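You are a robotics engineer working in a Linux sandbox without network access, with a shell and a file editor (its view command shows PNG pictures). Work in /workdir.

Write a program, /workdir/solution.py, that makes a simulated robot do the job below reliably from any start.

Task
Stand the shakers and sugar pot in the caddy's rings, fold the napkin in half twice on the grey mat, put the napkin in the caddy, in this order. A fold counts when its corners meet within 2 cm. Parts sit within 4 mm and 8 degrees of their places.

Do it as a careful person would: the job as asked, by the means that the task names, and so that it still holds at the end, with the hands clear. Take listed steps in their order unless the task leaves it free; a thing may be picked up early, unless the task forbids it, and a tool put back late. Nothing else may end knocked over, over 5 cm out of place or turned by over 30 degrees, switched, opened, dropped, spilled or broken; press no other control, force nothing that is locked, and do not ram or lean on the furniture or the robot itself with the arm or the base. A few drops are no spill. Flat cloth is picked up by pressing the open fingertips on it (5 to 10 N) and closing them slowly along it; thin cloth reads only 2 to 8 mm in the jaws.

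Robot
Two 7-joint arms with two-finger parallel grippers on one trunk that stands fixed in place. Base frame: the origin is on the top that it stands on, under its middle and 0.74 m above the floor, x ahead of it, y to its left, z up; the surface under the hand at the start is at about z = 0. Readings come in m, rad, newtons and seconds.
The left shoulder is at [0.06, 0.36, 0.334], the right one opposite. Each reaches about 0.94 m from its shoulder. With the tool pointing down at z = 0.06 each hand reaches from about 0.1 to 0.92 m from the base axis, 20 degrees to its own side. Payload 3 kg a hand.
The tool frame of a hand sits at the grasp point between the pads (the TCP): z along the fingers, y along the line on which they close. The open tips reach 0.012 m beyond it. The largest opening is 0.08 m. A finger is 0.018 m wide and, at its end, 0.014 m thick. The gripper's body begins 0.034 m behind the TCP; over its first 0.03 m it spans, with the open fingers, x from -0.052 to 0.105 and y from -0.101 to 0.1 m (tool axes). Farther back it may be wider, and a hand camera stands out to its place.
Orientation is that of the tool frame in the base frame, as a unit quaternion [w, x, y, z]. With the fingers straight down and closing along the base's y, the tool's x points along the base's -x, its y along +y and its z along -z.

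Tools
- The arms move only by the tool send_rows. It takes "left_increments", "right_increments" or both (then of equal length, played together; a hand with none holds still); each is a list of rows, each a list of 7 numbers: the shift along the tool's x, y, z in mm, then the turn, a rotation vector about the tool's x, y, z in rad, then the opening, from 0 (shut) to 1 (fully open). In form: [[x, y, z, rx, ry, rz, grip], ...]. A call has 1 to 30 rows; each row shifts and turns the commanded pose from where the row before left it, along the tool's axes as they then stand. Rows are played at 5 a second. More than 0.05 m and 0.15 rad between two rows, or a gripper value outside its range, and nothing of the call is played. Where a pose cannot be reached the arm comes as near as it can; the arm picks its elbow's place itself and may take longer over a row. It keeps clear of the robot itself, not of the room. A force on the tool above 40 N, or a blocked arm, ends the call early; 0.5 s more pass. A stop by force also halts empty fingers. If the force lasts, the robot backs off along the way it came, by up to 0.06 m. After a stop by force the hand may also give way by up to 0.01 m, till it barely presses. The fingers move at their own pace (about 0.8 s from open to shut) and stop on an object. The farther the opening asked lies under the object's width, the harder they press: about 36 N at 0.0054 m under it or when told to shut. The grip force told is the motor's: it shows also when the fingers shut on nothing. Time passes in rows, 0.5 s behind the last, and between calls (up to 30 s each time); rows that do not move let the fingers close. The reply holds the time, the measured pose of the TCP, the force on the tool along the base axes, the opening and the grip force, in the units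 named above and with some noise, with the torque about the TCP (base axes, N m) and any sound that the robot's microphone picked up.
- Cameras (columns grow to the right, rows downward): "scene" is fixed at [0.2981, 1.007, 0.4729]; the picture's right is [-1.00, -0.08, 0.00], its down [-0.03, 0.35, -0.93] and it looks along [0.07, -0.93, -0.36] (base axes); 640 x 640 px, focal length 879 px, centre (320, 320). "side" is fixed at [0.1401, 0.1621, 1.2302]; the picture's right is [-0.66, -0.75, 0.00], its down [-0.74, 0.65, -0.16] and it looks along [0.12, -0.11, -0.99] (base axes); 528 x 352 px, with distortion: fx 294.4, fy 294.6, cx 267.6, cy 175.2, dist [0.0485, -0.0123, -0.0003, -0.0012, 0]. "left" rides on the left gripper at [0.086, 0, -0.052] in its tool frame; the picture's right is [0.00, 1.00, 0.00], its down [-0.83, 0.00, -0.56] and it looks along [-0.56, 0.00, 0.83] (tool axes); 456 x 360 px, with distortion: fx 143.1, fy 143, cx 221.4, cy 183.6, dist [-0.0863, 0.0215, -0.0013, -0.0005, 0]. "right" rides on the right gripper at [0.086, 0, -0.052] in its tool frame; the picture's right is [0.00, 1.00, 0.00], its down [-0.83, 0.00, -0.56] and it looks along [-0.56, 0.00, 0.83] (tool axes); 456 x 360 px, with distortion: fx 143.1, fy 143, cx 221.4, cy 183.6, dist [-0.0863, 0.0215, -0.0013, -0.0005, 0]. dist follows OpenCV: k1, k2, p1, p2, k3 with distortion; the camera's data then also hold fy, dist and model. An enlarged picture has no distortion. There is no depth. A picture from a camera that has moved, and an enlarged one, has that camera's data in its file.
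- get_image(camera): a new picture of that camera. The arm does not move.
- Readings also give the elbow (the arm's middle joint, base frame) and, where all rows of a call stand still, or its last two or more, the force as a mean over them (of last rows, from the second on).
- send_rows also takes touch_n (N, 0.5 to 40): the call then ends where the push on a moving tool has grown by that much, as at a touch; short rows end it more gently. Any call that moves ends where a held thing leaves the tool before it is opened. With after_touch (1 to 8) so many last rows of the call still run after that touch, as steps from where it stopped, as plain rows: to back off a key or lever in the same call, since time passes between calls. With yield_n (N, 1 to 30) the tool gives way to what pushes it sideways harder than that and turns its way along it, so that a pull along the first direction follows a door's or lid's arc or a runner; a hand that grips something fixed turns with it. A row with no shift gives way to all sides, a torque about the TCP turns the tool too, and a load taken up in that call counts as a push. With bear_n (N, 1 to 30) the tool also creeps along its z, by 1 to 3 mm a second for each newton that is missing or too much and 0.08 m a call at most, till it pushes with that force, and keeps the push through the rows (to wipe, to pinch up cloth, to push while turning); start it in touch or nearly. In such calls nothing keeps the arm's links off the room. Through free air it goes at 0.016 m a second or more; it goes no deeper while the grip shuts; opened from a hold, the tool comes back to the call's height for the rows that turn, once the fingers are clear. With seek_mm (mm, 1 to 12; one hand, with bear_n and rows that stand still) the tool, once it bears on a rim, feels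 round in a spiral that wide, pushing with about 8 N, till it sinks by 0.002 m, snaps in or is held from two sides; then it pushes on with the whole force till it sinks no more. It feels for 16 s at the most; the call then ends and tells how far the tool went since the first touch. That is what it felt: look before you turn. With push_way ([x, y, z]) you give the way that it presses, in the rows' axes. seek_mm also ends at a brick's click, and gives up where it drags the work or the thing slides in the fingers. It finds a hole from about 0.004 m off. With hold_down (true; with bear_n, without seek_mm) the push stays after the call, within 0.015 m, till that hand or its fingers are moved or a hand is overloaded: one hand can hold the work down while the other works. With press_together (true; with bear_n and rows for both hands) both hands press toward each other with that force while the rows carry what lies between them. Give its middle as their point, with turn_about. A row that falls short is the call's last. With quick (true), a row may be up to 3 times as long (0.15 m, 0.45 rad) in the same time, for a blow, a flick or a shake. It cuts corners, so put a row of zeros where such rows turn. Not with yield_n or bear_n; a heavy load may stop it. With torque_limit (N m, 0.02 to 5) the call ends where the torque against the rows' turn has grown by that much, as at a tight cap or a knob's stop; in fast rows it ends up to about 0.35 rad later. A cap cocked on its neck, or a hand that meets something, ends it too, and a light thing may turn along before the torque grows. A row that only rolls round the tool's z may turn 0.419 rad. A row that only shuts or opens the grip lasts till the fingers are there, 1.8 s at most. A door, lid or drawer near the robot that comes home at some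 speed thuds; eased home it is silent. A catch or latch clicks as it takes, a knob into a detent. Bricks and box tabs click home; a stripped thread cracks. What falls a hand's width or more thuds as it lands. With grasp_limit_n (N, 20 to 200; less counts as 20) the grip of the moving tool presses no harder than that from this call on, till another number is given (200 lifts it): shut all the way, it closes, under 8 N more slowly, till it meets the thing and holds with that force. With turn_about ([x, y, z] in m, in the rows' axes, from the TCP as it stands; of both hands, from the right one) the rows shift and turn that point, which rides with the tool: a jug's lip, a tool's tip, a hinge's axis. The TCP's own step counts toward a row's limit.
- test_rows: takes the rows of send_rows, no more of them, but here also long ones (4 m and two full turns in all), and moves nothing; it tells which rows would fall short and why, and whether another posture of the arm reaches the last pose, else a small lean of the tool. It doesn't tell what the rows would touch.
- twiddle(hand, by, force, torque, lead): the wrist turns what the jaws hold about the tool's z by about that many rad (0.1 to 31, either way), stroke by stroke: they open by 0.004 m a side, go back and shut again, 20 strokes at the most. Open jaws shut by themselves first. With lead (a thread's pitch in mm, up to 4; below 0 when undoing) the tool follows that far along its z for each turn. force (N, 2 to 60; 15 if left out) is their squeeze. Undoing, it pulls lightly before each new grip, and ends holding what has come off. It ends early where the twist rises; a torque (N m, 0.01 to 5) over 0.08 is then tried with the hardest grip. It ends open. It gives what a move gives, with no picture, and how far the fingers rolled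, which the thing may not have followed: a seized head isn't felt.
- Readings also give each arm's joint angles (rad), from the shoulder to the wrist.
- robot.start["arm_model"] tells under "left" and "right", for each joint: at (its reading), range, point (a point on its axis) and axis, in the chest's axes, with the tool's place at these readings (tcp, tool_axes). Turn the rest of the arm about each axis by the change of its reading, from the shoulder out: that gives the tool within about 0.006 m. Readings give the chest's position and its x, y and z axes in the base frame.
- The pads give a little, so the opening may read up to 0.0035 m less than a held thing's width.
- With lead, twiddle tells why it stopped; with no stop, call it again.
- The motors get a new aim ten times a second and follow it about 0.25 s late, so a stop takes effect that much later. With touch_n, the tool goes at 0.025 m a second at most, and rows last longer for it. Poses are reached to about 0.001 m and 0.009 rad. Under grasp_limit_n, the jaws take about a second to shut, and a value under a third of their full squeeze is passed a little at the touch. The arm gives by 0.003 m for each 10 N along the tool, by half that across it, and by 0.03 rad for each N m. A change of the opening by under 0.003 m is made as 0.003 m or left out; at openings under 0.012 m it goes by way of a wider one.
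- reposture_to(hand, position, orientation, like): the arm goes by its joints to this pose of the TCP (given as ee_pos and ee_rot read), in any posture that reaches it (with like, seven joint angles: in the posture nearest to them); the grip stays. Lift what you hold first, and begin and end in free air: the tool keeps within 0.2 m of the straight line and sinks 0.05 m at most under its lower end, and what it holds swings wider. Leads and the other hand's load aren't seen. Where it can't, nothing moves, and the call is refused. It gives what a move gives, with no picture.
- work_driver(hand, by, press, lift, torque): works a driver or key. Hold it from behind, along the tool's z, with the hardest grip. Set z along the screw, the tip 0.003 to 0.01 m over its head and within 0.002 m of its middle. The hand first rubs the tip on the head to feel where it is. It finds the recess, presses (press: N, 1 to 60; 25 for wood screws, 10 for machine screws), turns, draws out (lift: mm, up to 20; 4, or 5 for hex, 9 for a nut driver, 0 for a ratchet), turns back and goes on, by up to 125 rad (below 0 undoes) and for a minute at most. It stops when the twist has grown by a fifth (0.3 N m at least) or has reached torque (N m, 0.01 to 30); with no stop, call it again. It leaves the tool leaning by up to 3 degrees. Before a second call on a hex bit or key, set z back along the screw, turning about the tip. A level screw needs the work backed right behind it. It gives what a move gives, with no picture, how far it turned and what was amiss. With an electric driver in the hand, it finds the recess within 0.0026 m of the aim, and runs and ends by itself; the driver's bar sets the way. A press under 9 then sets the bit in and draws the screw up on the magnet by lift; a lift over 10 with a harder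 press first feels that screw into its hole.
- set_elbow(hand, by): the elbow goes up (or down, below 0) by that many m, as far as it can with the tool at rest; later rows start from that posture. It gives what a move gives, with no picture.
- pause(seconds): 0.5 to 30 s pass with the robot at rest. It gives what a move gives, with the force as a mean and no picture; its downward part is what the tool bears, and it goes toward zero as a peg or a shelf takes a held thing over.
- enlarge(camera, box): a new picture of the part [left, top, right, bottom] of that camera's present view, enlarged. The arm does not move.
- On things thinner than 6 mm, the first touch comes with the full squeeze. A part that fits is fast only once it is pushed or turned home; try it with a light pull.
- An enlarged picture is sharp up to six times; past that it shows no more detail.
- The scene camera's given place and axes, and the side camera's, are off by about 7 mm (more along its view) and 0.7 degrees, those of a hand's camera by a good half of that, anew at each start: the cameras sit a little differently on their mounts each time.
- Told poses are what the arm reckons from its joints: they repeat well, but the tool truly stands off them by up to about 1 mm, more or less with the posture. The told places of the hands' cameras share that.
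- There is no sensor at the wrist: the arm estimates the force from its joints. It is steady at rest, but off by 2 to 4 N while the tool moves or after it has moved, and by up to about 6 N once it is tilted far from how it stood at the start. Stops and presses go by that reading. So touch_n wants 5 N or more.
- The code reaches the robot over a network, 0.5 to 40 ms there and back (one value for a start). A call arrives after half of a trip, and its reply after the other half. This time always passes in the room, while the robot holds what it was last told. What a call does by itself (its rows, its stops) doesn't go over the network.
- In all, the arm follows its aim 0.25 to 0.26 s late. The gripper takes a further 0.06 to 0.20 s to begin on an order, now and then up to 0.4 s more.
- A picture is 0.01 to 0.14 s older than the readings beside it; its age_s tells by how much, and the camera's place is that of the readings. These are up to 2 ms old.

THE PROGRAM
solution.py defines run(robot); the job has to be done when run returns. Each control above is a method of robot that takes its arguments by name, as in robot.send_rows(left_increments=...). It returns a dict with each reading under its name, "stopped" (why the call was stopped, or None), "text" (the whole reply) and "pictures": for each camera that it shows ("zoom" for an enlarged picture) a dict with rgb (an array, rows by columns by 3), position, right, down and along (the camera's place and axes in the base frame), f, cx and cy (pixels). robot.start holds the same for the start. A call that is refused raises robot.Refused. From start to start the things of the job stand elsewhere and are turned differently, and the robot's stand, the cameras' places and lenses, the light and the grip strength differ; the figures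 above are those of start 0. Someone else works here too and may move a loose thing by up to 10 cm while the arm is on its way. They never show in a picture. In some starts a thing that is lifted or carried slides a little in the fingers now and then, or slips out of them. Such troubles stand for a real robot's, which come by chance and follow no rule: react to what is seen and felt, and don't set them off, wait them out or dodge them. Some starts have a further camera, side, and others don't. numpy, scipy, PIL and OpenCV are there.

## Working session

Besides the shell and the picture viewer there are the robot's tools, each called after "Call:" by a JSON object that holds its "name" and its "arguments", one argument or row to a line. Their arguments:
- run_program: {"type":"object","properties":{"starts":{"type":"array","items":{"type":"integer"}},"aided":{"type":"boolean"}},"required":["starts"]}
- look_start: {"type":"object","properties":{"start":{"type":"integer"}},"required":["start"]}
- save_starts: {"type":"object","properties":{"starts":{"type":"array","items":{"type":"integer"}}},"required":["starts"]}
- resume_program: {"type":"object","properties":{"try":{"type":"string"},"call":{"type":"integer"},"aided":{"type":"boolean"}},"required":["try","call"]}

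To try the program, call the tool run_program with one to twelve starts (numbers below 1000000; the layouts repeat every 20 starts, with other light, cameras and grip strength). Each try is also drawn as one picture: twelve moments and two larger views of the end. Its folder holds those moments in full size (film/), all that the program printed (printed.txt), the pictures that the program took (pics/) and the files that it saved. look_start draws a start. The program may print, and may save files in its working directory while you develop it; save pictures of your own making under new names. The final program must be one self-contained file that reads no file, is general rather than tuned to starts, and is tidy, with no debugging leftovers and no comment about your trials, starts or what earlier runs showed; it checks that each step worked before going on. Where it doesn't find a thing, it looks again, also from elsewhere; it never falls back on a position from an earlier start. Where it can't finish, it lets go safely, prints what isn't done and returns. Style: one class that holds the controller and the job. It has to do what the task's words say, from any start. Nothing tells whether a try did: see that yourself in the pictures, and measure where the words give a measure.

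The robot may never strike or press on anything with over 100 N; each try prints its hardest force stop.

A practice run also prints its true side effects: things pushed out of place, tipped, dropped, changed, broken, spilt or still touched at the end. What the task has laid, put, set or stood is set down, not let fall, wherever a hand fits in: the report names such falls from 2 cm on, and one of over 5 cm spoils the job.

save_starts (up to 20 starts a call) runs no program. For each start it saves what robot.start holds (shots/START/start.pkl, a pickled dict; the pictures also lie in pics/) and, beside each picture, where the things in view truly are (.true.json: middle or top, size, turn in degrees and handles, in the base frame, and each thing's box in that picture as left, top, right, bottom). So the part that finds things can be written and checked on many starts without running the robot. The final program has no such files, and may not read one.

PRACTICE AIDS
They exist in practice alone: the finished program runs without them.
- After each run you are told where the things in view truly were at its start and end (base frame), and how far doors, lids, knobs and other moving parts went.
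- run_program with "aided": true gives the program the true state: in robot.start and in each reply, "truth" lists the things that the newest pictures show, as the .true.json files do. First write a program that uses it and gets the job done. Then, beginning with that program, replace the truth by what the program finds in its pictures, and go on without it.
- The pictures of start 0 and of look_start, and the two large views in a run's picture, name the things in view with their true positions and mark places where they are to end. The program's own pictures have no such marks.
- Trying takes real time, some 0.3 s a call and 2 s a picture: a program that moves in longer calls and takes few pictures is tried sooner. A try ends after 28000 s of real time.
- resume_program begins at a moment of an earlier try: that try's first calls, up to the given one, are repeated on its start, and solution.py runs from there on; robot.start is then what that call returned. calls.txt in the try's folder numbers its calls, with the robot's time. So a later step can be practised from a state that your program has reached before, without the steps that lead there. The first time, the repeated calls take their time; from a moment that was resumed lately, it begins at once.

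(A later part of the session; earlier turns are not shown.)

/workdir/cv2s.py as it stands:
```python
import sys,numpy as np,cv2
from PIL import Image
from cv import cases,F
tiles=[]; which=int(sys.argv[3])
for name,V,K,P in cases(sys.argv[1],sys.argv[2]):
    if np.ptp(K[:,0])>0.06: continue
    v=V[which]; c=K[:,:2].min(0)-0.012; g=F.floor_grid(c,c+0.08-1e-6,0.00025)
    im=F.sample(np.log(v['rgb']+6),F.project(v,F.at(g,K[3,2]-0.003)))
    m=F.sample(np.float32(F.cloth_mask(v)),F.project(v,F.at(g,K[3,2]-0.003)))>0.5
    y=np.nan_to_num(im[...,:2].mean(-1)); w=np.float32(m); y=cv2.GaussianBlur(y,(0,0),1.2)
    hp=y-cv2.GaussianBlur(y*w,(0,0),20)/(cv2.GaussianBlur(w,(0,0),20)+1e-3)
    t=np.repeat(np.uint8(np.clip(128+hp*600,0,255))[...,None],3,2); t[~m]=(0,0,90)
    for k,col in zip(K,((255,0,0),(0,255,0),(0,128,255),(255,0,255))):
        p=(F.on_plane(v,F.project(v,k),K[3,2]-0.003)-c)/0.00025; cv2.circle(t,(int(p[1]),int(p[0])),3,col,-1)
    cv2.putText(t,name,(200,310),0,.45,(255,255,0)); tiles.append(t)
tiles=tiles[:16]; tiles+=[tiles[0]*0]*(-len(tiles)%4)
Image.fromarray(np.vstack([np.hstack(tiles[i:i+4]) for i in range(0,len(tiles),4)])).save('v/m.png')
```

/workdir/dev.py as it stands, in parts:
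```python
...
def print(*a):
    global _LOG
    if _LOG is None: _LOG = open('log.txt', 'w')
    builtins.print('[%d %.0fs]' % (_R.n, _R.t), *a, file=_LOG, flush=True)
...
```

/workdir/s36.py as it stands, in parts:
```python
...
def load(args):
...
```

```bash
cd /workdir && cat src/60_ctrl.py src/45_hand.py && cat dev.py && cat s39.py
```

```text
class CaddyJob:
    """The controller of the two arms and their cameras, and the steps of the job."""

    def __init__(self, robot):
        self.robot = robot
        self.reading = start = robot.start
        self.opening = {hand: FULL_OPENING for hand in HANDS}
        self.shoulder = {hand: np.add(start["arm_model"][hand]["point"][0], start["chest position"]) for hand in HANDS}
        self.lens = {hand: (start["pictures"][hand], *self.pose(hand)) for hand in HANDS}
        self.mount = {hand: np.zeros(6) for hand in HANDS}
        self.mat = self.caddy = self.napkin = None
        self.loose, self.held = [], []
        self.filled = set()
        self.folds = self.turns = 0
        self.tried, self.stretched, self.creased = [], False, False

    # ------------------------------------------------------------ moving

    def position(self, hand):
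        return np.array(self.reading[hand + "_ee_pos"])

    def rotation(self, hand):
        return Rotation.from_quat(np.roll(self.reading[hand + "_ee_rot"], -1))

    def width(self, hand):
        return self.reading[hand + "_grip_width"]

    def bearing(self, hand, place):
        """The direction in which a place lies from the hand's shoulder."""
        return heading(place[:2] - self.shoulder[hand][:2])

    def wrist_turn(self, hand, place, yaw):
        """How far the wrist is turned from the middle of its range with the hand's back facing yaw."""
        return wrap(yaw - self.bearing(hand, place) - WRIST_MIDDLE[hand])

    def reaches(self, hand, position, rotation):
        """A quick estimate of whether the arm can take a pose."""
        wrist = backed_off(position, rotation, 0.207) - self.shoulder[hand]
        turn = self.wrist_turn(hand, position, yaw_of(rotation))
        return length(wrist) < 0.79 and length(wrist[:2]) > 0.33 and abs(turn) < WRIST_RANGE

    def rows_for(self, paths, step, turn):
        """Rows that take hands together through waypoints (position, rotation, opening), and where each row ends.

        None keeps a part of a waypoint as it was.
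        """
        now = {hand: (*self.pose(hand), self.opening[hand]) for hand in paths}
        rows, places = ({hand: [] for hand in paths} for _ in range(2))
        for leg in zip(*paths.values()):
            goal = {hand: [old if new is None else new for old, new in zip(now[hand], (*point, None, None))]
                    for hand, point in zip(paths, leg)}
            shift = {hand: goal[hand][0] - now[hand][0] for hand in paths}
            swing = {hand: (now[hand][1].inv() * goal[hand][1]).as_rotvec() for hand in paths}
            count = int(np.ceil(max(max(length(shift[hand]) / step, length(swing[hand]) / turn, 1) for hand in paths)))
            for hand in paths:
                for k, opening in enumerate(np.linspace(now[hand][2], goal[hand][2], count + 1)[1:]):
                    rotation = now[hand][1] * Rotation.from_rotvec(swing[hand] * k / count)
                    rows[hand].append([*rotation.inv().apply(shift[hand]) * 1000 / count, *swing[hand] / count,
                                       np.clip(opening / FULL_OPENING, 0, 1)])
                    places[hand].append(now[hand][0] + shift[hand] * (k + 1) / count)
            now = goal
        return {hand: np.array(rows[hand]) for hand in paths}, places

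    def move(self, paths, step=0.045, turn=0.14, **options):
        """Play waypoints. Returns whether an asked-for touch ended the move; any other stop is an error."""
        rows, places = self.rows_for(paths, step, turn)
        for first in range(0, len(next(iter(rows.values()))), 30):
            part = {hand: rows[hand][first:first + 30] for hand in paths}
            self.reading = self.robot.send_rows(**{hand + "_increments": part[hand].tolist() for hand in paths},
                                                **options)
            self.opening.update({hand: part[hand][-1, 6] * FULL_OPENING for hand in paths})
            stopped = self.reading["stopped"]
            if stopped and "as was asked" in stopped:
                return True
            if stopped:
                raise RuntimeError(stopped)
            if any(length(self.position(hand) - places[hand][first:first + 30][-1]) > 0.012 for hand in paths):
                raise RuntimeError("an arm fell short of its aim")
        return False

    def route(self, hand, start, end, height):
        """Poses from one to another: up to a height, across with the wrist turning inside its range, and down."""
        shoulder = self.shoulder[hand]
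        first, last = (at(position, max(position[2], height)) for position, _ in (start, end))
        yaws = [self.bearing(hand, position) + WRIST_MIDDLE[hand] + self.wrist_turn(hand, position, yaw_of(rotation))
                for position, rotation in (start, end)]
        leans = [Rotation.from_euler("z", -yaw) * rotation for yaw, (_, rotation) in zip(yaws, (start, end))]
        halfway = Rotation.from_euler("z", np.mean(yaws)) * Rotation.concatenate(leans).mean()
        middle = (first + last) / 2 - shoulder
        middle[:2] *= max(1.0, min(0.42, *(length((p - shoulder)[:2]) for p in (first, last))) / length(middle[:2]))
        return [(first, start[1]), (shoulder + middle, halfway), (last, end[1]), end]

    def pose(self, hand):
        return self.position(hand), self.rotation(hand)

    def travel(self, hand, position, rotation, opening=None, height=CLEAR_HEIGHT, step=0.045):
        up, across, *down = self.route(hand, self.pose(hand), (position, rotation), height)
        self.move({hand: [up, (*across, opening), *down]}, step)

    def lower(self, hand, height, force=6):
        """Go straight down toward a height until the tool or its load touches; whether it did."""
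        return self.move({hand: [(at(self.position(hand), height),)]}, touch_n=force)

    def feasible(self, paths):
        rows, _ = self.rows_for(paths, 0.2, 0.6)
        reply = self.robot.test_rows(**{hand + "_increments": rows[hand].tolist() for hand in paths})
        return "fall short" not in reply["text"]

    def set_opening(self, openings, **options):
        self.move({hand: [(None, None, opening)] * 3 for hand, opening in openings.items()}, **options)

    def attempt(self, action, *arguments, **options):
        """Run a step; whether it went through without trouble."""
        try:
            action(*arguments, **options)
        except (RuntimeError, self.robot.Refused) as trouble:
            print(f"Trouble: {trouble}")
            return False
        return True

    def rest(self, hand):
        """Take a hand to its own side and see to it that the elbow stands upright there."""
        outward = 0.6 if hand == "left" else -0.6
        position, rotation = at(self.shoulder[hand][:2] + 0.38 * direction(outward), 0.3), pointing_down(outward)
        there = (length(self.position(hand) - position) < 0.02
                 or self.attempt(self.travel, hand, position, rotation, FULL_OPENING))
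        if not there or np.abs(self.reading[hand + "_joint angles"])[[2, 4]].max() > 0.3:
            turn = self.wrist_turn(hand, position, yaw_of(rotation)) + WRIST_MIDDLE[hand]
            mirror = -1.0 if hand == "left" else 1.0
            self.reading = self.robot.reposture_to(
                hand=hand, position=position.tolist(), orientation=np.roll(rotation.as_quat(), 1).tolist(),
                like=[mirror * self.bearing(hand, position), 0.0, 0.0, 2.4, 0.0, 0.9, -mirror * turn])

    def park(self, hand):
        """Take a hand out of the other's way; if the other bars it, that one goes first."""
        if not self.attempt(self.rest, hand):
            self.rest(OTHER[hand])
            self.rest(hand)

    def park_both(self):
        for hand in sorted(HANDS, key=lambda hand: self.position(hand)[1] * (1 if hand == "right" else -1)):
            self.attempt(self.park, hand)

    # ------------------------------------------------------------ looking

    def look(self, hand, centre, half, top=0.0):
        """An enlarged view, by a hand's camera, of the box round a place on the table."""
        picture, position, rotation = self.lens[hand]
        points = np.array([at(centre[:2] + half * np.array([x, y]), z)
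                           for x in (-1, 0, 1) for y in (-1, 0, 1) for z in (0.0, top)])
        as_at_start = position + (rotation * self.rotation(hand).inv()).apply(points - self.position(hand))
        lens = make_view(picture)
        rays = np.clip((project(lens, as_at_start) - lens["centre"]) / lens["f"], -2, 2)
        square = (rays ** 2).sum(1, keepdims=True)
        pixels = lens["centre"] + lens["f"] * rays * (1 + picture["dist"][0] * square + picture["dist"][1] * square ** 2)
        size = np.array(picture["rgb"].shape[1::-1])
        low = np.clip(pixels.min(0), 0, size - 40)
        box = np.r_[low, np.clip(pixels.max(0), low + 40, size)]
        zoom = self.robot.enlarge(camera=hand, box=box.astype(int).tolist())["pictures"]["zoom"]
        return make_view(zoom, self.mount[hand])

    def look_from_above(self, hand, centre, half, shift=(0.05, 0.0), yaw=0.0, pitch=0.3, top=0.0):
        self.travel(hand, at(centre[:2] + np.array(shift), 0.33), pointing_down(yaw, pitch), FULL_OPENING)
        return self.look(hand, centre, half, top)

    def find_workplace(self):
        """Find the mat."""
        self.park("left")
        for centre in ((0.4, -0.25), (0.42, -0.15), (0.4, -0.05), (0.4, -0.45), (0.35, 0.1)):
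            mat = find_mat(self.look_from_above("right", np.array(centre), 0.45))
            if mat is not None and self.calibrate(mat):
                return
        raise RuntimeError("the mat wasn't found")

    def calibrate(self, mat):
        """Learn from the mat's edges where it is and how the hands' cameras sit on their mounts; whether that worked."""
        pictures = []
        for hand, shift, yaw, pitch in (("right", (0.1, -0.11), 0.0, 0.45), ("right", (0.1, 0.13), 0.0, 0.35),
                                        ("right", (0.05, 0.08), np.pi / 2, 0.45), ("left", (0.02, 0.23), 0.0, 0.3),
                                        ("left", (0.02, 0.13), -np.pi / 2, 0.3)):
            if hand == "left":
                self.park("right")
            view = self.look_from_above(hand, mat, mat[3:] / 2 + 0.05, shift, yaw, pitch)
            pictures.append((hand, view["picture"]))
        self.park("left")
        mat, mount, share = fit_mounts(pictures, mat)
        if share > 0.4:
            self.mat, self.mount = mat, mount
        return share > 0.4


# ---------------------------------------------------------------- the hand's room

def hand_points(opening):
    """Points on the fingers, body, camera and wrist, in the tool frame."""
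    def block(xs, ys, zs):
        return np.stack(np.meshgrid(xs, ys, zs), -1).reshape(-1, 3)

    across = np.linspace(-0.101, 0.101, 15)
    parts = [block((-0.009, 0.009), np.outer((-1, 1), (opening / 2, opening / 2 + thick)).ravel(), z)
             for z, thick in ((0.012, 0.014), (-0.011, 0.02), (-0.034, 0.028))]
    parts += [block((-0.02, 0.0, 0.02), across, -0.034), block((-0.032, 0.032), across, (-0.05, -0.08, -0.11)),
              block(-0.052, (-0.02, 0.02), (-0.05, -0.085)),
              block((0.05, 0.07, 0.088, 0.105), (-0.015, 0.015), (-0.047, -0.066))]
    parts += [circle(np.zeros(2), 0.05, z, 10)[0] for z in (-0.12, -0.17, -0.22, -0.27)]
    return np.concatenate(parts)


def clearance(points, posts, fence):
    """Least distance of some points from upright posts (x, y, radius, bottom, top) and from the plane x = fence."""
    posts = np.asarray(posts, float)[:, None]
    beside = np.linalg.norm(points[:, :2] - posts[..., :2], axis=2) - posts[..., 2]
    above = np.maximum(points[:, 2] - posts[..., 4], posts[..., 3] - points[:, 2])
    return min(np.maximum(beside, above).min(), fence - points[:, 0].max())


def swept(points, poses):
    """Where points of the tool frame pass on the way through poses (position, rotation)."""
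    passed = []
    for (a, first), (b, second) in zip(poses, poses[1:]):
        swing = (first.inv() * second).as_rotvec()
        for part in np.linspace(0, 1, 2 + int(length(b - a) / 0.015 + length(swing) / 0.15)):
            passed.append(a + part * (b - a) + (first * Rotation.from_rotvec(part * swing)).apply(points))
    return np.concatenate(passed)


def backed_off(position, rotation, distance=0.1):
    return position - rotation.apply(distance * UP)


def yaw_of(rotation):
    return heading(rotation.apply([-1.0, 0.0, 0.0]))


# ================= dev harness
import pickle, time, builtins, traceback, sys
np.set_printoptions(precision=4, suppress=True, linewidth=220)
_LOG = None
_R = None
def print(*a):
    global _LOG
    if _LOG is None: _LOG = open('log.txt', 'w')
    builtins.print('[%d %.0fs]' % (_R.n, _R.t), *a, file=_LOG, flush=True)
def say(*a): builtins.print(*a)
class Proxy:
    def __init__(s, robot):
        global _R
        _R = s; s.r = robot; s.start = robot.start; s.Refused = robot.Refused; s.n = 0; s.t = 0; s.truth = robot.start.get('truth'); s.job = None
    def __getattr__(s, name):
        f = getattr(s.r, name)
        def call(**k):
            r = f(**k); s.n += 1; s.t = r.get('t', s.t)
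            if r.get('truth'): s.truth = r['truth']
            if r.get('stopped') and 'limit' in r['stopped']: print('STOP', [(np.round(r[h+'_ft_force']).tolist(), np.round(r[h+'_ee_pos'],3).tolist(), r[h+'_grip_width'], np.round(r[h+'_joint angles'],2).tolist()) for h in HANDS if h in r['stopped']])
            if name != 'test_rows':
                extra = [l for l in r['text'].split('\n') if l and not l.startswith(('left_', 'right_', 'chest', 't:', 'left joints', 'right joints', 'stops so far', 'zoom', 'picture'))]
                if extra and name not in ('enlarge', 'get_image'): print('   >>', sys._getframe(2).f_code.co_name, ' | '.join(extra)[:230])
            elif 'fall short' in r['text']: print('   test', r['text'][:110])
            for cam, p in r.get('pictures', {}).items():
                j = s.job
                pickle.dump({**p, 'truth': r.get('truth'), 'hand': k.get('camera'), 'mount': j.mount.get(k.get('camera'), np.zeros(6)), 'mat': j.mat, 'caddy': j.caddy,
                             'poses': {h: (j.position(h), j.rotation(h).as_matrix(), j.width(h)) for h in HANDS}}, open('p%03d.pkl' % s.n, 'wb'))
                print('   pic', k.get('camera'), sys._getframe(2).f_code.co_name, sys._getframe(1).f_code.co_name)
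            return r
        return call
def begin(robot, state=None):
    """state: folder of an earlier try, when resuming"""
    P = Proxy(robot)
    if state:
        st = pickle.load(open(state + '/state.pkl', 'rb')); P.start = pickle.load(open(state + '/start.pkl', 'rb'))
    job = CaddyJob(P); P.job = job
    if state:
        job.__dict__.update(st); job.reading = P.pause(seconds=0.5)
        job.opening = {h: (job.width(h) if job.width(h) > 0.008 else 0.0) for h in HANDS}
    pickle.dump({k: v for k, v in P.start.items()}, open('start.pkl', 'wb'))
    return job
def keep(job):
    pickle.dump({k: v for k, v in job.__dict__.items() if k not in ('robot', 'reading', 'opening', 'lens')}, open('state.pkl', 'wb')); print('KEEP')
def guarded(f):
    def run(robot):
        try: f(robot)
        except Exception:
            print(traceback.format_exc()); say('EXC', traceback.format_exc().strip().split('\n')[-1][:110])
    return run
def trueK(job, tag, look=True):
    T = _R.r.get_image(camera='side' if 'side' in _R.start['pictures'] else 'scene').get('truth') if look else _R.truth
    if look: _R.n += 1
    for t in T or []:
        if t['name'] == 'napkin':
            K = np.array(t['own_corners']); g = [round(length(K[i] - K[j]) * 1000) for i, j in ((0,1),(2,3),(0,3),(1,2),(0,2),(1,3))]
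            print('K', tag, (K * 1000).round().astype(int).tolist(), 'open', t['lies_open'], 'top', t['top_z'], 'gaps', g); return K
def skip_things(job):
    job.find_workplace(); job.locate_caddy(); job.filled = {0, 1, 2}
def snap(job, point, half, cam='scene'):
    v = make_view(_R.start['pictures'][cam]); c = project(v, np.array(point, float)); r = v['f'] * half / length(point - v['eye'])
    size = np.array(v['rgb'].shape[1::-1]); box = np.r_[np.clip(c - r, 0, size - 20), np.clip(c + r, 20, size)]
    job.robot.enlarge(camera=cam, box=box.astype(int).tolist())
def between(job): return (job.position('left') + job.position('right')) / 2
def variant(first):
    import os
    return max(int(d[:3]) for d in os.listdir('/workdir/runs') if d[:3].isdigit() and os.path.exists('/workdir/runs/' + d + '/calls.txt')) + 1 - first
def layout(job):
    import json
    T = [t['centre'][:2] for t in _R.start['truth'] if t['name'] in ('shaker', 'sugar pot')]
    def d(k):
        S = [t['centre'][:2] for f in ('scene', 'left', 'right') for t in json.load(open('/workdir/shots/%d/pics/000_%s.true.json' % (k, f)))['things'] if t['name'] in ('shaker', 'sugar pot')]
        return sum(min(length(np.subtract(a, b)) for b in S) for a in T)
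    return min(range(20), key=d)
def both(job, tag, grips):
    for hand in grips: job.look(hand, job.position(hand)[:2], 0.06, 0.02)
    trueK(job, tag, False); print('tcp', [job.position(h).tolist() for h in HANDS])
def resumed(robot, folders):
    for f in folders:
        if any(abs(float(l.split()[1]) - robot.start['t']) < 0.06 for l in open('/workdir/runs/' + f + '/calls.txt') if l[0].isdigit() and 'enlarge' in l):
            st = pickle.load(open('/workdir/runs/' + f + '/start.pkl', 'rb'))
            if length(np.subtract(st['arm_model']['left']['point'][0], robot.start.get('arm_model', st['arm_model'])['left']['point'][0])) < 1e-6:
                job = begin(robot, '/workdir/runs/' + f); print('FROM', f); return job
import numpy as np,re,ast,glob
from s36 import load
S={}
for d,V,K1,K2,K3,E,L in load(['143','144']):
    if K3 is not None and np.abs(K2-K2[0]).max()<45 and not(d[14:17]=='144' and V=='1'): S.setdefault(d[14:17],[]).append(K3-K3[0])
T="""490 37 6 502 40 6 497 41 12 494 36 12
491 41 6 504 43 6 501 41 22 492 37 6
514 34 7 525 29 6 517 36 18 510 40 7
524 14 6 534 17 6 520 24 21 520 17 6
493 32 6 506 28 6 489 45 15 483 42 6
516 33 7 522 27 6 509 32 18 492 37 15
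478 50 6 493 60 6 492 45 17 477 46 7
505 24 7 524 22 6 501 41 17 496 35 6
500 37 6 512 39 6 509 40 19 497 39 6
493 32 6 507 31 6 496 45 22 488 41 6
497 29 12 505 44 6 504 38 23 499 45 7
502 43 7 514 40 6 510 44 19 502 43 15"""
for l in T.split('\n'):
    K=np.array(l.split(),float).reshape(4,3)[[1,0,3,2]]; S.setdefault('145',[]).append(K-K[0])
sp=lambda K,n=3:np.linalg.norm((K[:,None]-K)[...,:n],axis=2).max()
rng=np.random.default_rng(0)
def act(K,s):
    K=K.copy(); K[3,:2]+=0.8*s+rng.normal(0,1.5,2); K[2,:2]+=s*[0.4,0.65 if s[1]<0 else 0.2]+rng.normal(0,1,2); K[3,2]-=0.7; return K
def rule(name,K,gx,gy):
    if name=='outline': t=K[:,:2].min(0)+[gx,gy]
    if name=='B': t=np.array([(K[1,0] if K[1,1]<K[2:,1].min()-3 else K[1:,0].min())+gx,K[:,1].min()+gy])
    if name=='oracle': t=(K[:3,:2].min(0)+K[:3,:2].max(0))/2+[gx-7,gy-2]
    return (t-K[3,:2]+rng.normal(0,1.5,2))/0.8
for r in S: print(r,np.mean(S[r],0).round(1).tolist())
for mean in (-12,-9,-6,-3,0):
    Ks=[]
    for r in S:
        off=mean-np.mean(S[r],0)[2:,0].mean()
        for K in S[r]: K=K.copy(); K[2:,0]+=off; Ks.append(K)
    s='top x %3d none %.2f xy %.2f |'%(mean,np.mean([sp(K)<=20 for K in Ks]),np.mean([sp(K,2)<=20 for K in Ks]))
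    for name,gx,gy in (('outline',7,2),('outline',9,3),('B',7,2),('B',6,4),('oracle',7,2)):
        o=[]
        for K in Ks*30:
            for _ in range(3):
                m=rule(name,K,gx,gy)
                if np.linalg.norm(m)<5: break
                K=act(K,m)
            o.append((sp(K)<=20,sp(K,2)<=20))
        s+=' %s(%d,%d) %.2f %.2f |'%(name,gx,gy,*np.mean(o,0))
    print(s)
```

```bash
cd /workdir && python3 s39.py; cat s36.py | head -30; cat s38.py; ls runs/146_* -d | head -14; python3 cv2s.py '146_*' 'tray\d' 0
```

```text
143 [[0.0, 0.0, 0.0], [-12.5, -0.8, 0.0], [-18.5, -2.4, 1.8], [-10.7, -0.2, 11.2]]
144 [[0.0, 0.0, 0.0], [-10.5, -6.2, 0.5], [-10.7, -1.5, 2.8], [-1.3, 1.8, 13.0]]
145 [[0.0, 0.0, 0.0], [-12.1, -1.2, 0.8], [-16.5, 3.2, 2.2], [-8.6, 4.3, 12.6]]
top x -12 none 0.47 xy 0.60 | outline(7,2) 0.49 0.52 | outline(9,3) 0.54 0.57 | B(7,2) 0.53 0.56 | B(6,4) 0.55 0.58 | oracle(7,2) 0.60 0.61 |
top x  -9 none 0.53 xy 0.70 | outline(7,2) 0.56 0.60 | outline(9,3) 0.61 0.65 | B(7,2) 0.59 0.63 | B(6,4) 0.62 0.64 | oracle(7,2) 0.66 0.67 |
top x  -6 none 0.47 xy 0.73 | outline(7,2) 0.62 0.68 | outline(9,3) 0.66 0.75 | B(7,2) 0.63 0.68 | B(6,4) 0.67 0.70 | oracle(7,2) 0.75 0.79 |
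top x  -3 none 0.40 xy 0.77 | outline(7,2) 0.72 0.77 | outline(9,3) 0.79 0.83 | B(7,2) 0.73 0.78 | B(6,4) 0.74 0.77 | oracle(7,2) 0.86 0.88 |
top x   0 none 0.30 xy 0.50 | outline(7,2) 0.76 0.81 | outline(9,3) 0.80 0.86 | B(7,2) 0.78 0.83 | B(6,4) 0.82 0.84 | oracle(7,2) 0.90 0.91 |
# s36.py runs: edge lengths after fold 1 against the x offsets after fold 2 and in the tray
import sys,glob,re,ast,numpy as np
def load(args):
  for d in sorted(sum([glob.glob(f'/workdir/runs/{a}_*') for a in args],[]),key=lambda d:(d[:17],int(d.split('start')[1]))):
    try: L=open(d+'/log.txt').read().split('\n')
    except: continue
    E=[];tcp=None;V=''
    for l in L:
        m=re.search(r'K (\w+) (\[\[.*\]\])',l)
        if m: E.append((m.group(1),np.array(ast.literal_eval(m.group(2)),float),tcp))
        elif '] tcp ' in l: tcp=np.array(ast.literal_eval(l.split('tcp ')[1]))*1000
        elif '] VAR' in l: V=l.split('VAR')[1].strip()
    tags=[e[0] for e in E]
    if 'seen2' not in tags or 'seen1' not in tags: continue
    i=tags.index('seen2'); j=max(k for k in range(i) if tags[k]=='seen1'); h=max(k for k in range(j) if tags[k]=='held'); K,T=E[h][1:]
    B=np.argmin(np.linalg.norm(K-T[0],axis=1)); C=np.argmin(np.linalg.norm(K-T[1],axis=1)); A,D=sorted(set(range(4))-{B,C},key=lambda k:E[j][1][k,0])[:2]
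    o=[A,B,C,D]; last=max(k for k in range(len(E)) if tags[k]=='seen2')
    yield d,V,E[j][1][o],E[i][1][o],(E[last][1][o] if last>i else None),[(t,K[o]) for t,K,_ in E],L
if __name__=='__main__':
  R=[]
  for d,V,K1,K2,K3,E,L in load([a for a in sys.argv[1:] if a[0]!='-']):
    if K3 is None or np.abs(K2-K2[0]).max()>45: continue
    n=np.linalg.norm; s=lambda K:(K[1]-K[0]+K[2]-K[3])[0]
    r=[n((K1[3]-K1[0])[:2]),n((K1[2]-K1[1])[:2]),(K1[1]-K1[0])[0],(K1[2]-K1[3])[0],(K2[1]-K2[0])[0],(K2[2]-K2[3])[0],s(K2),s(K3)]; R.append(r)
    if '-q' not in sys.argv: print(d[14:],V,np.round(r).astype(int))
  R=np.array(R); print('AD BC B-A1 C-D1 B-A2 C-D2 sum2 sum3\n',R.mean(0).round(1),'\n',R.std(0).round(1),len(R))
  x=R[:,1]-R[:,0]; print('BC-AD',x.mean().round(1),x.std().round(1),'fit sum2',np.polyfit(x,R[:,6],1).round(2),np.corrcoef(x,R[:,6])[0,1].round(2),'fit sum3',np.polyfit(x,R[:,7],1).round(2),np.corrcoef(x,R[:,7])[0,1].round(2))
# s38.py run: response of the four corners to each nudge
import sys,glob,re,ast,numpy as np
f=lambda v:'%3d,%3d'%tuple(np.round(v[:2]))
sp=lambda K:np.linalg.norm(K[:,None]-K,axis=2).max()
for d in sorted(glob.glob(f'/workdir/runs/{sys.argv[1]}_*'),key=lambda d:(int(d.split('start')[1])%int(sys.argv[2]),d)):
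    L=open(d+'/log.txt').read().split('\n'); o=[1,0,3,2]; K0=None; n=None; V=''
    for l in L:
        if '] VAR' in l: V=l.split('VAR')[1]; print(d[14:],V)
        m=re.search(r'K (\w+) (\[\[.*\]\])',l)
        if '] nudge' in l: n=[ast.literal_eval(x) for x in re.findall(r'\[[^\[\]]*\]',l.split('nudge')[1])]
        if 'Trouble' in l or 'Error' in l: print('    ',l[:150])
        if not m: continue
        t=m.group(1); K=np.array(ast.literal_eval(m.group(2)),float)[o]
        if t=='pressed': P=K
        if t in('let','smoothed') or re.match(r'(mat|tray)\d',t):
            s='   %-8s'%t+' '.join('(%s,%2d)'%(f(K[j]-K[0]),K[j,2]-K[0,2]) for j in (1,2,3))+' %3d'%sp(K)
            if n and t[-1] in '1234': s+='  ask %s F%3.0f |'%(f(np.array(n[0])),n[1][2])+' '.join('%s(%s)'%(a,f(v)) for a,v in zip('ABCD',P-K0))+' | after '+' '.join('(%s)'%f(v) for v in K-P if np.abs(v[:2]).max()>2)
            print(s); K0=K
runs/146_start40
runs/146_start41
runs/146_start42
runs/146_start43
runs/146_start44
runs/146_start45
runs/146_start46
runs/146_start47
runs/146_start48
runs/146_start49
runs/146_start50
runs/146_start51
```

View /workdir/v/m.png

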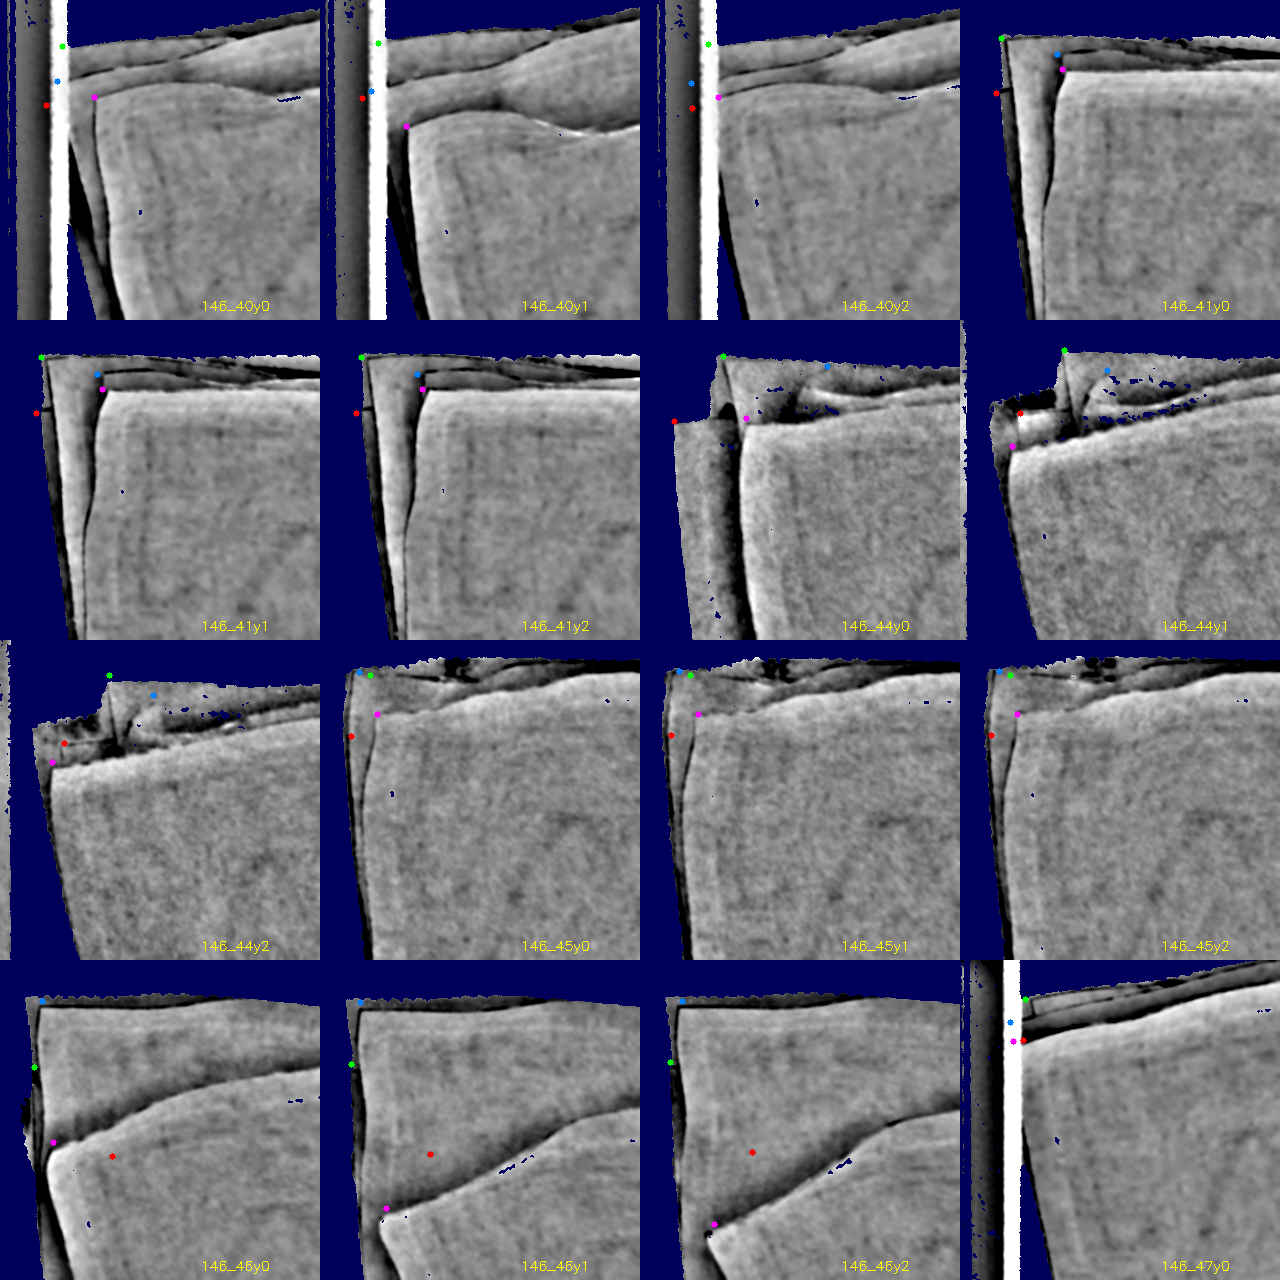

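```bash
cd /workdir; python3 s38.py 146 2 | grep -v "mat[0-9]\|let\|smoothed" | cut -c1-190 | head -30
```

```text
146_start40  0
   tray0   (-15,  4, 0) ( -8,  1, 4) ( -4, 10, 4)  15
   tray1   (-14,  4, 0) ( -4,  0, 5) (  4,  8, 6)  19  ask  10,  0 F  2 |A(  0,  0) B(  1,  0) C(  4, -1) D(  7,  0) | after 
   tray2   (-16,  4, 0) ( -8, -2, 4) ( -5,  4, 5)  16  ask  -9, -4 F  3 |A(  0,  0) B( -2,  0) C( -4, -2) D( -5, -4) | after ( -4,  0)
146_start42  0
   tray0   (-14, -1, 0) (  2,-11, 0) (108, 93, 3) 154
   tray1   (-14, -2, 0) ( -8,-13, 0) ( 58, 47, 4)  89  ask -62,-42 F  2 |A(  0,  0) B(  0, -1) C(-10, -2) D(-62,-42) | after ( 12, -4)
   tray2   (-15, -1, 0) (-11,-15, 0) ( 47, 33,17)  77  ask -32,-18 F  4 |A(  0, -1) B( -1,  0) C( -3, -3) D(-14,-18) | after (  3,  3)
146_start44  0
   tray0   (-18, 12, 2) (-15, 40, 1) ( -7, 13,12)  42
   tray1   (-17, 12, 0) (-12, 23, 1) (  1, -7,14)  35  ask   2,-20 F  4 |A(  0,  0) B(  0,  0) C(  2,-15) D(  6,-18) | after 
   tray2   (-18, 12, 0) (-13, 23, 1) ( -1, -7,11)  33  ask  -4, -1 F  4 |A(  0,  0) B( -1,  0) C( -1,  0) D( -2, -1) | after 
146_start46  0
   tray0   (-24,-21, 0) (-43,-21, 5) (-11,-22,13)  48
   tray1   (-24,-21, 0) (-42,-21, 5) (  6,-18,12)  48  ask  14, 11 F  2 |A(  0,  0) B(  0,  0) C(  1,  1) D( 24, 13) | after ( -7, -9)
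   tray2   (-24,-22, 0) (-42,-21, 5) ( 10,-17,13)  52  ask   5,  9 F  2 |A(  0,  1) B(  0,  0) C(  0,  1) D(  8, 11) | after ( -4, -9)
146_start48  0
   tray0   (-13,  0, 0) ( -8, 10, 1) ( -4, 12, 4)  15
   tray1   (-14, -2, 0) (-10,  3, 1) (-10,  3, 4)  14  ask  -2,-12 F  5 |A(  0, -1) B( -1, -2) C( -3, -7) D( -6, -9) | after 
   tray2   (-13, -2, 0) ( -9,  2, 1) ( -7,  0, 5)  13  ask   3, -4 F  5 |A(  0,  0) B(  1,  0) C(  1, -1) D(  3, -3) | after 
146_start50  0
   tray0   (-14, -6, 0) (-14,-11, 1) ( -7, -6,10)  17
   tray1   (-14, -6, 0) (-10,-17, 0) ( -2,-16, 9)  19  ask   4, -9 F  2 |A(  0,  0) B(  0,  0) C(  4, -6) D(  6, -9) | after 
   tray2   (-14, -6, 0) (-12,-14, 2) ( -8, -4,10)  18  ask  -3, 13 F  1 |A(  0,  0) B(  0,  0) C(  0,  4) D( -2, 13) | after ( -4, -1)
146_start41  1
   tray0   (-15,  1, 1) (-12, 14, 4) (-11, 12,10)  19
   tray1   (-15,  1, 1) (-12, 14, 4) (-11, 12,10)  19  ask   4,-12 F -0 |A(  0,  0) B(  0,  0) C(  0,  0) D(  0,  0) | after 
   tray2   (-15,  1, 1) (-12, 14, 4) (-11, 12,10)  19  ask   4,-12 F  1 |A(  0,  0) B(  0,  0) C(  0,  0) D(  0,  0) | after 
146_start43  1
     [122 244s] Trouble: an arm fell short of its aim
```

```bash
cd /workdir && cat > s40.py <<'EOF'
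import sys,numpy as np,re
from s36 import load
for d,V,K1,K2,K3,E,L in load(sys.argv[1:]):
    tags=[t for t,_ in E]
    if 'let' not in tags: continue
    i=tags.index('let')
    w=[re.findall(r'0\.\d+',l.split('w pinch')[1]) for l in L if 'w pinch' in l]
    w2=[x for x in w if len(x)==2][-1]
    print(d[14:].replace('start',''),V,'w',[round(float(x)*1000,1) for x in w2],' '.join('%s %d/%d'%(t[:4],K[3,2]-K[0,2],K[2,2]-K[0,2]) for t,K in E[i:] if t not in('x','held','before','laid','pressed')))
EOF
python3 s40.py 143 144 146
```

```text
146_40 0 w [3.1, 9.9] let 6/4 smoo 4/5 seen 5/5 mat0 5/5 mat1 4/5 mat2 4/5 seen 4/5 tray 4/4 tray 6/5 tray 5/4 seen 5/4
146_41 1 w [2.8, 3.0] let 17/8 smoo 13/5 seen 12/5 mat0 12/5 mat1 12/5 mat2 12/5 seen 12/5 tray 10/4 tray 10/4 tray 10/4 seen 10/4
146_42 0 w [3.0, 10.6] let 4/0 smoo 2/0 seen 2/0 mat0 2/0 mat1 2/0 mat2 2/0 seen 2/0 tray 3/0 tray 4/0 tray 17/0 seen 17/0
146_43 1 w [3.2, 9.7] let 23/0 smoo 19/0 seen 19/0 seen 24/0
146_44 0 w [3.9, 4.9] let 21/9 smoo 14/3 seen 10/2 mat0 10/2 mat1 11/2 mat2 11/2 seen 11/2 tray 12/1 tray 14/1 tray 11/1 seen 11/1
146_45 1 w [3.8, 2.4] let 22/0 smoo 21/0 seen 10/0 mat0 10/0 mat1 10/0 mat2 10/0 seen 10/0 tray 12/0 tray 12/0 tray 12/0 seen 12/0
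146_46 0 w [3.0, 3.0] let 27/16 smoo 14/10 seen 15/11 mat0 15/11 mat1 13/9 mat2 13/9 seen 13/9 tray 13/5 tray 12/5 tray 13/5 seen 13/5
146_47 1 w [2.9, 2.5] let 22/0 smoo 14/0 seen 14/0 mat0 14/0 mat1 14/0 mat2 14/0 seen 14/0 tray 9/1 tray 7/1 tray 7/1 seen 7/1
146_48 0 w [3.4, 8.7] let 7/2 smoo 5/2 seen 5/2 mat0 5/2 mat1 3/2 mat2 7/2 seen 7/2 tray 4/1 tray 4/1 tray 5/1 seen 5/1
146_49 1 w [4.1, 3.5] let 21/7 smoo 8/5 seen 8/4 mat0 8/4 mat1 8/4 mat2 8/4 seen 8/4 tray 8/2 tray 8/2 tray 8/2 seen 8/2
146_50 0 w [3.4, 3.4] let 16/4 smoo 14/2 seen 12/2 mat0 12/2 mat1 12/2 mat2 12/2 seen 12/2 tray 10/1 tray 9/0 tray 10/2 seen 10/2
146_51 1 w [3.4, 4.0] let 17/12 smoo 13/8 seen 11/8 mat0 11/8 mat1 11/8 mat2 11/7 seen 11/7 tray 9/5 tray 11/5 tray 11/5 seen 11/5
```

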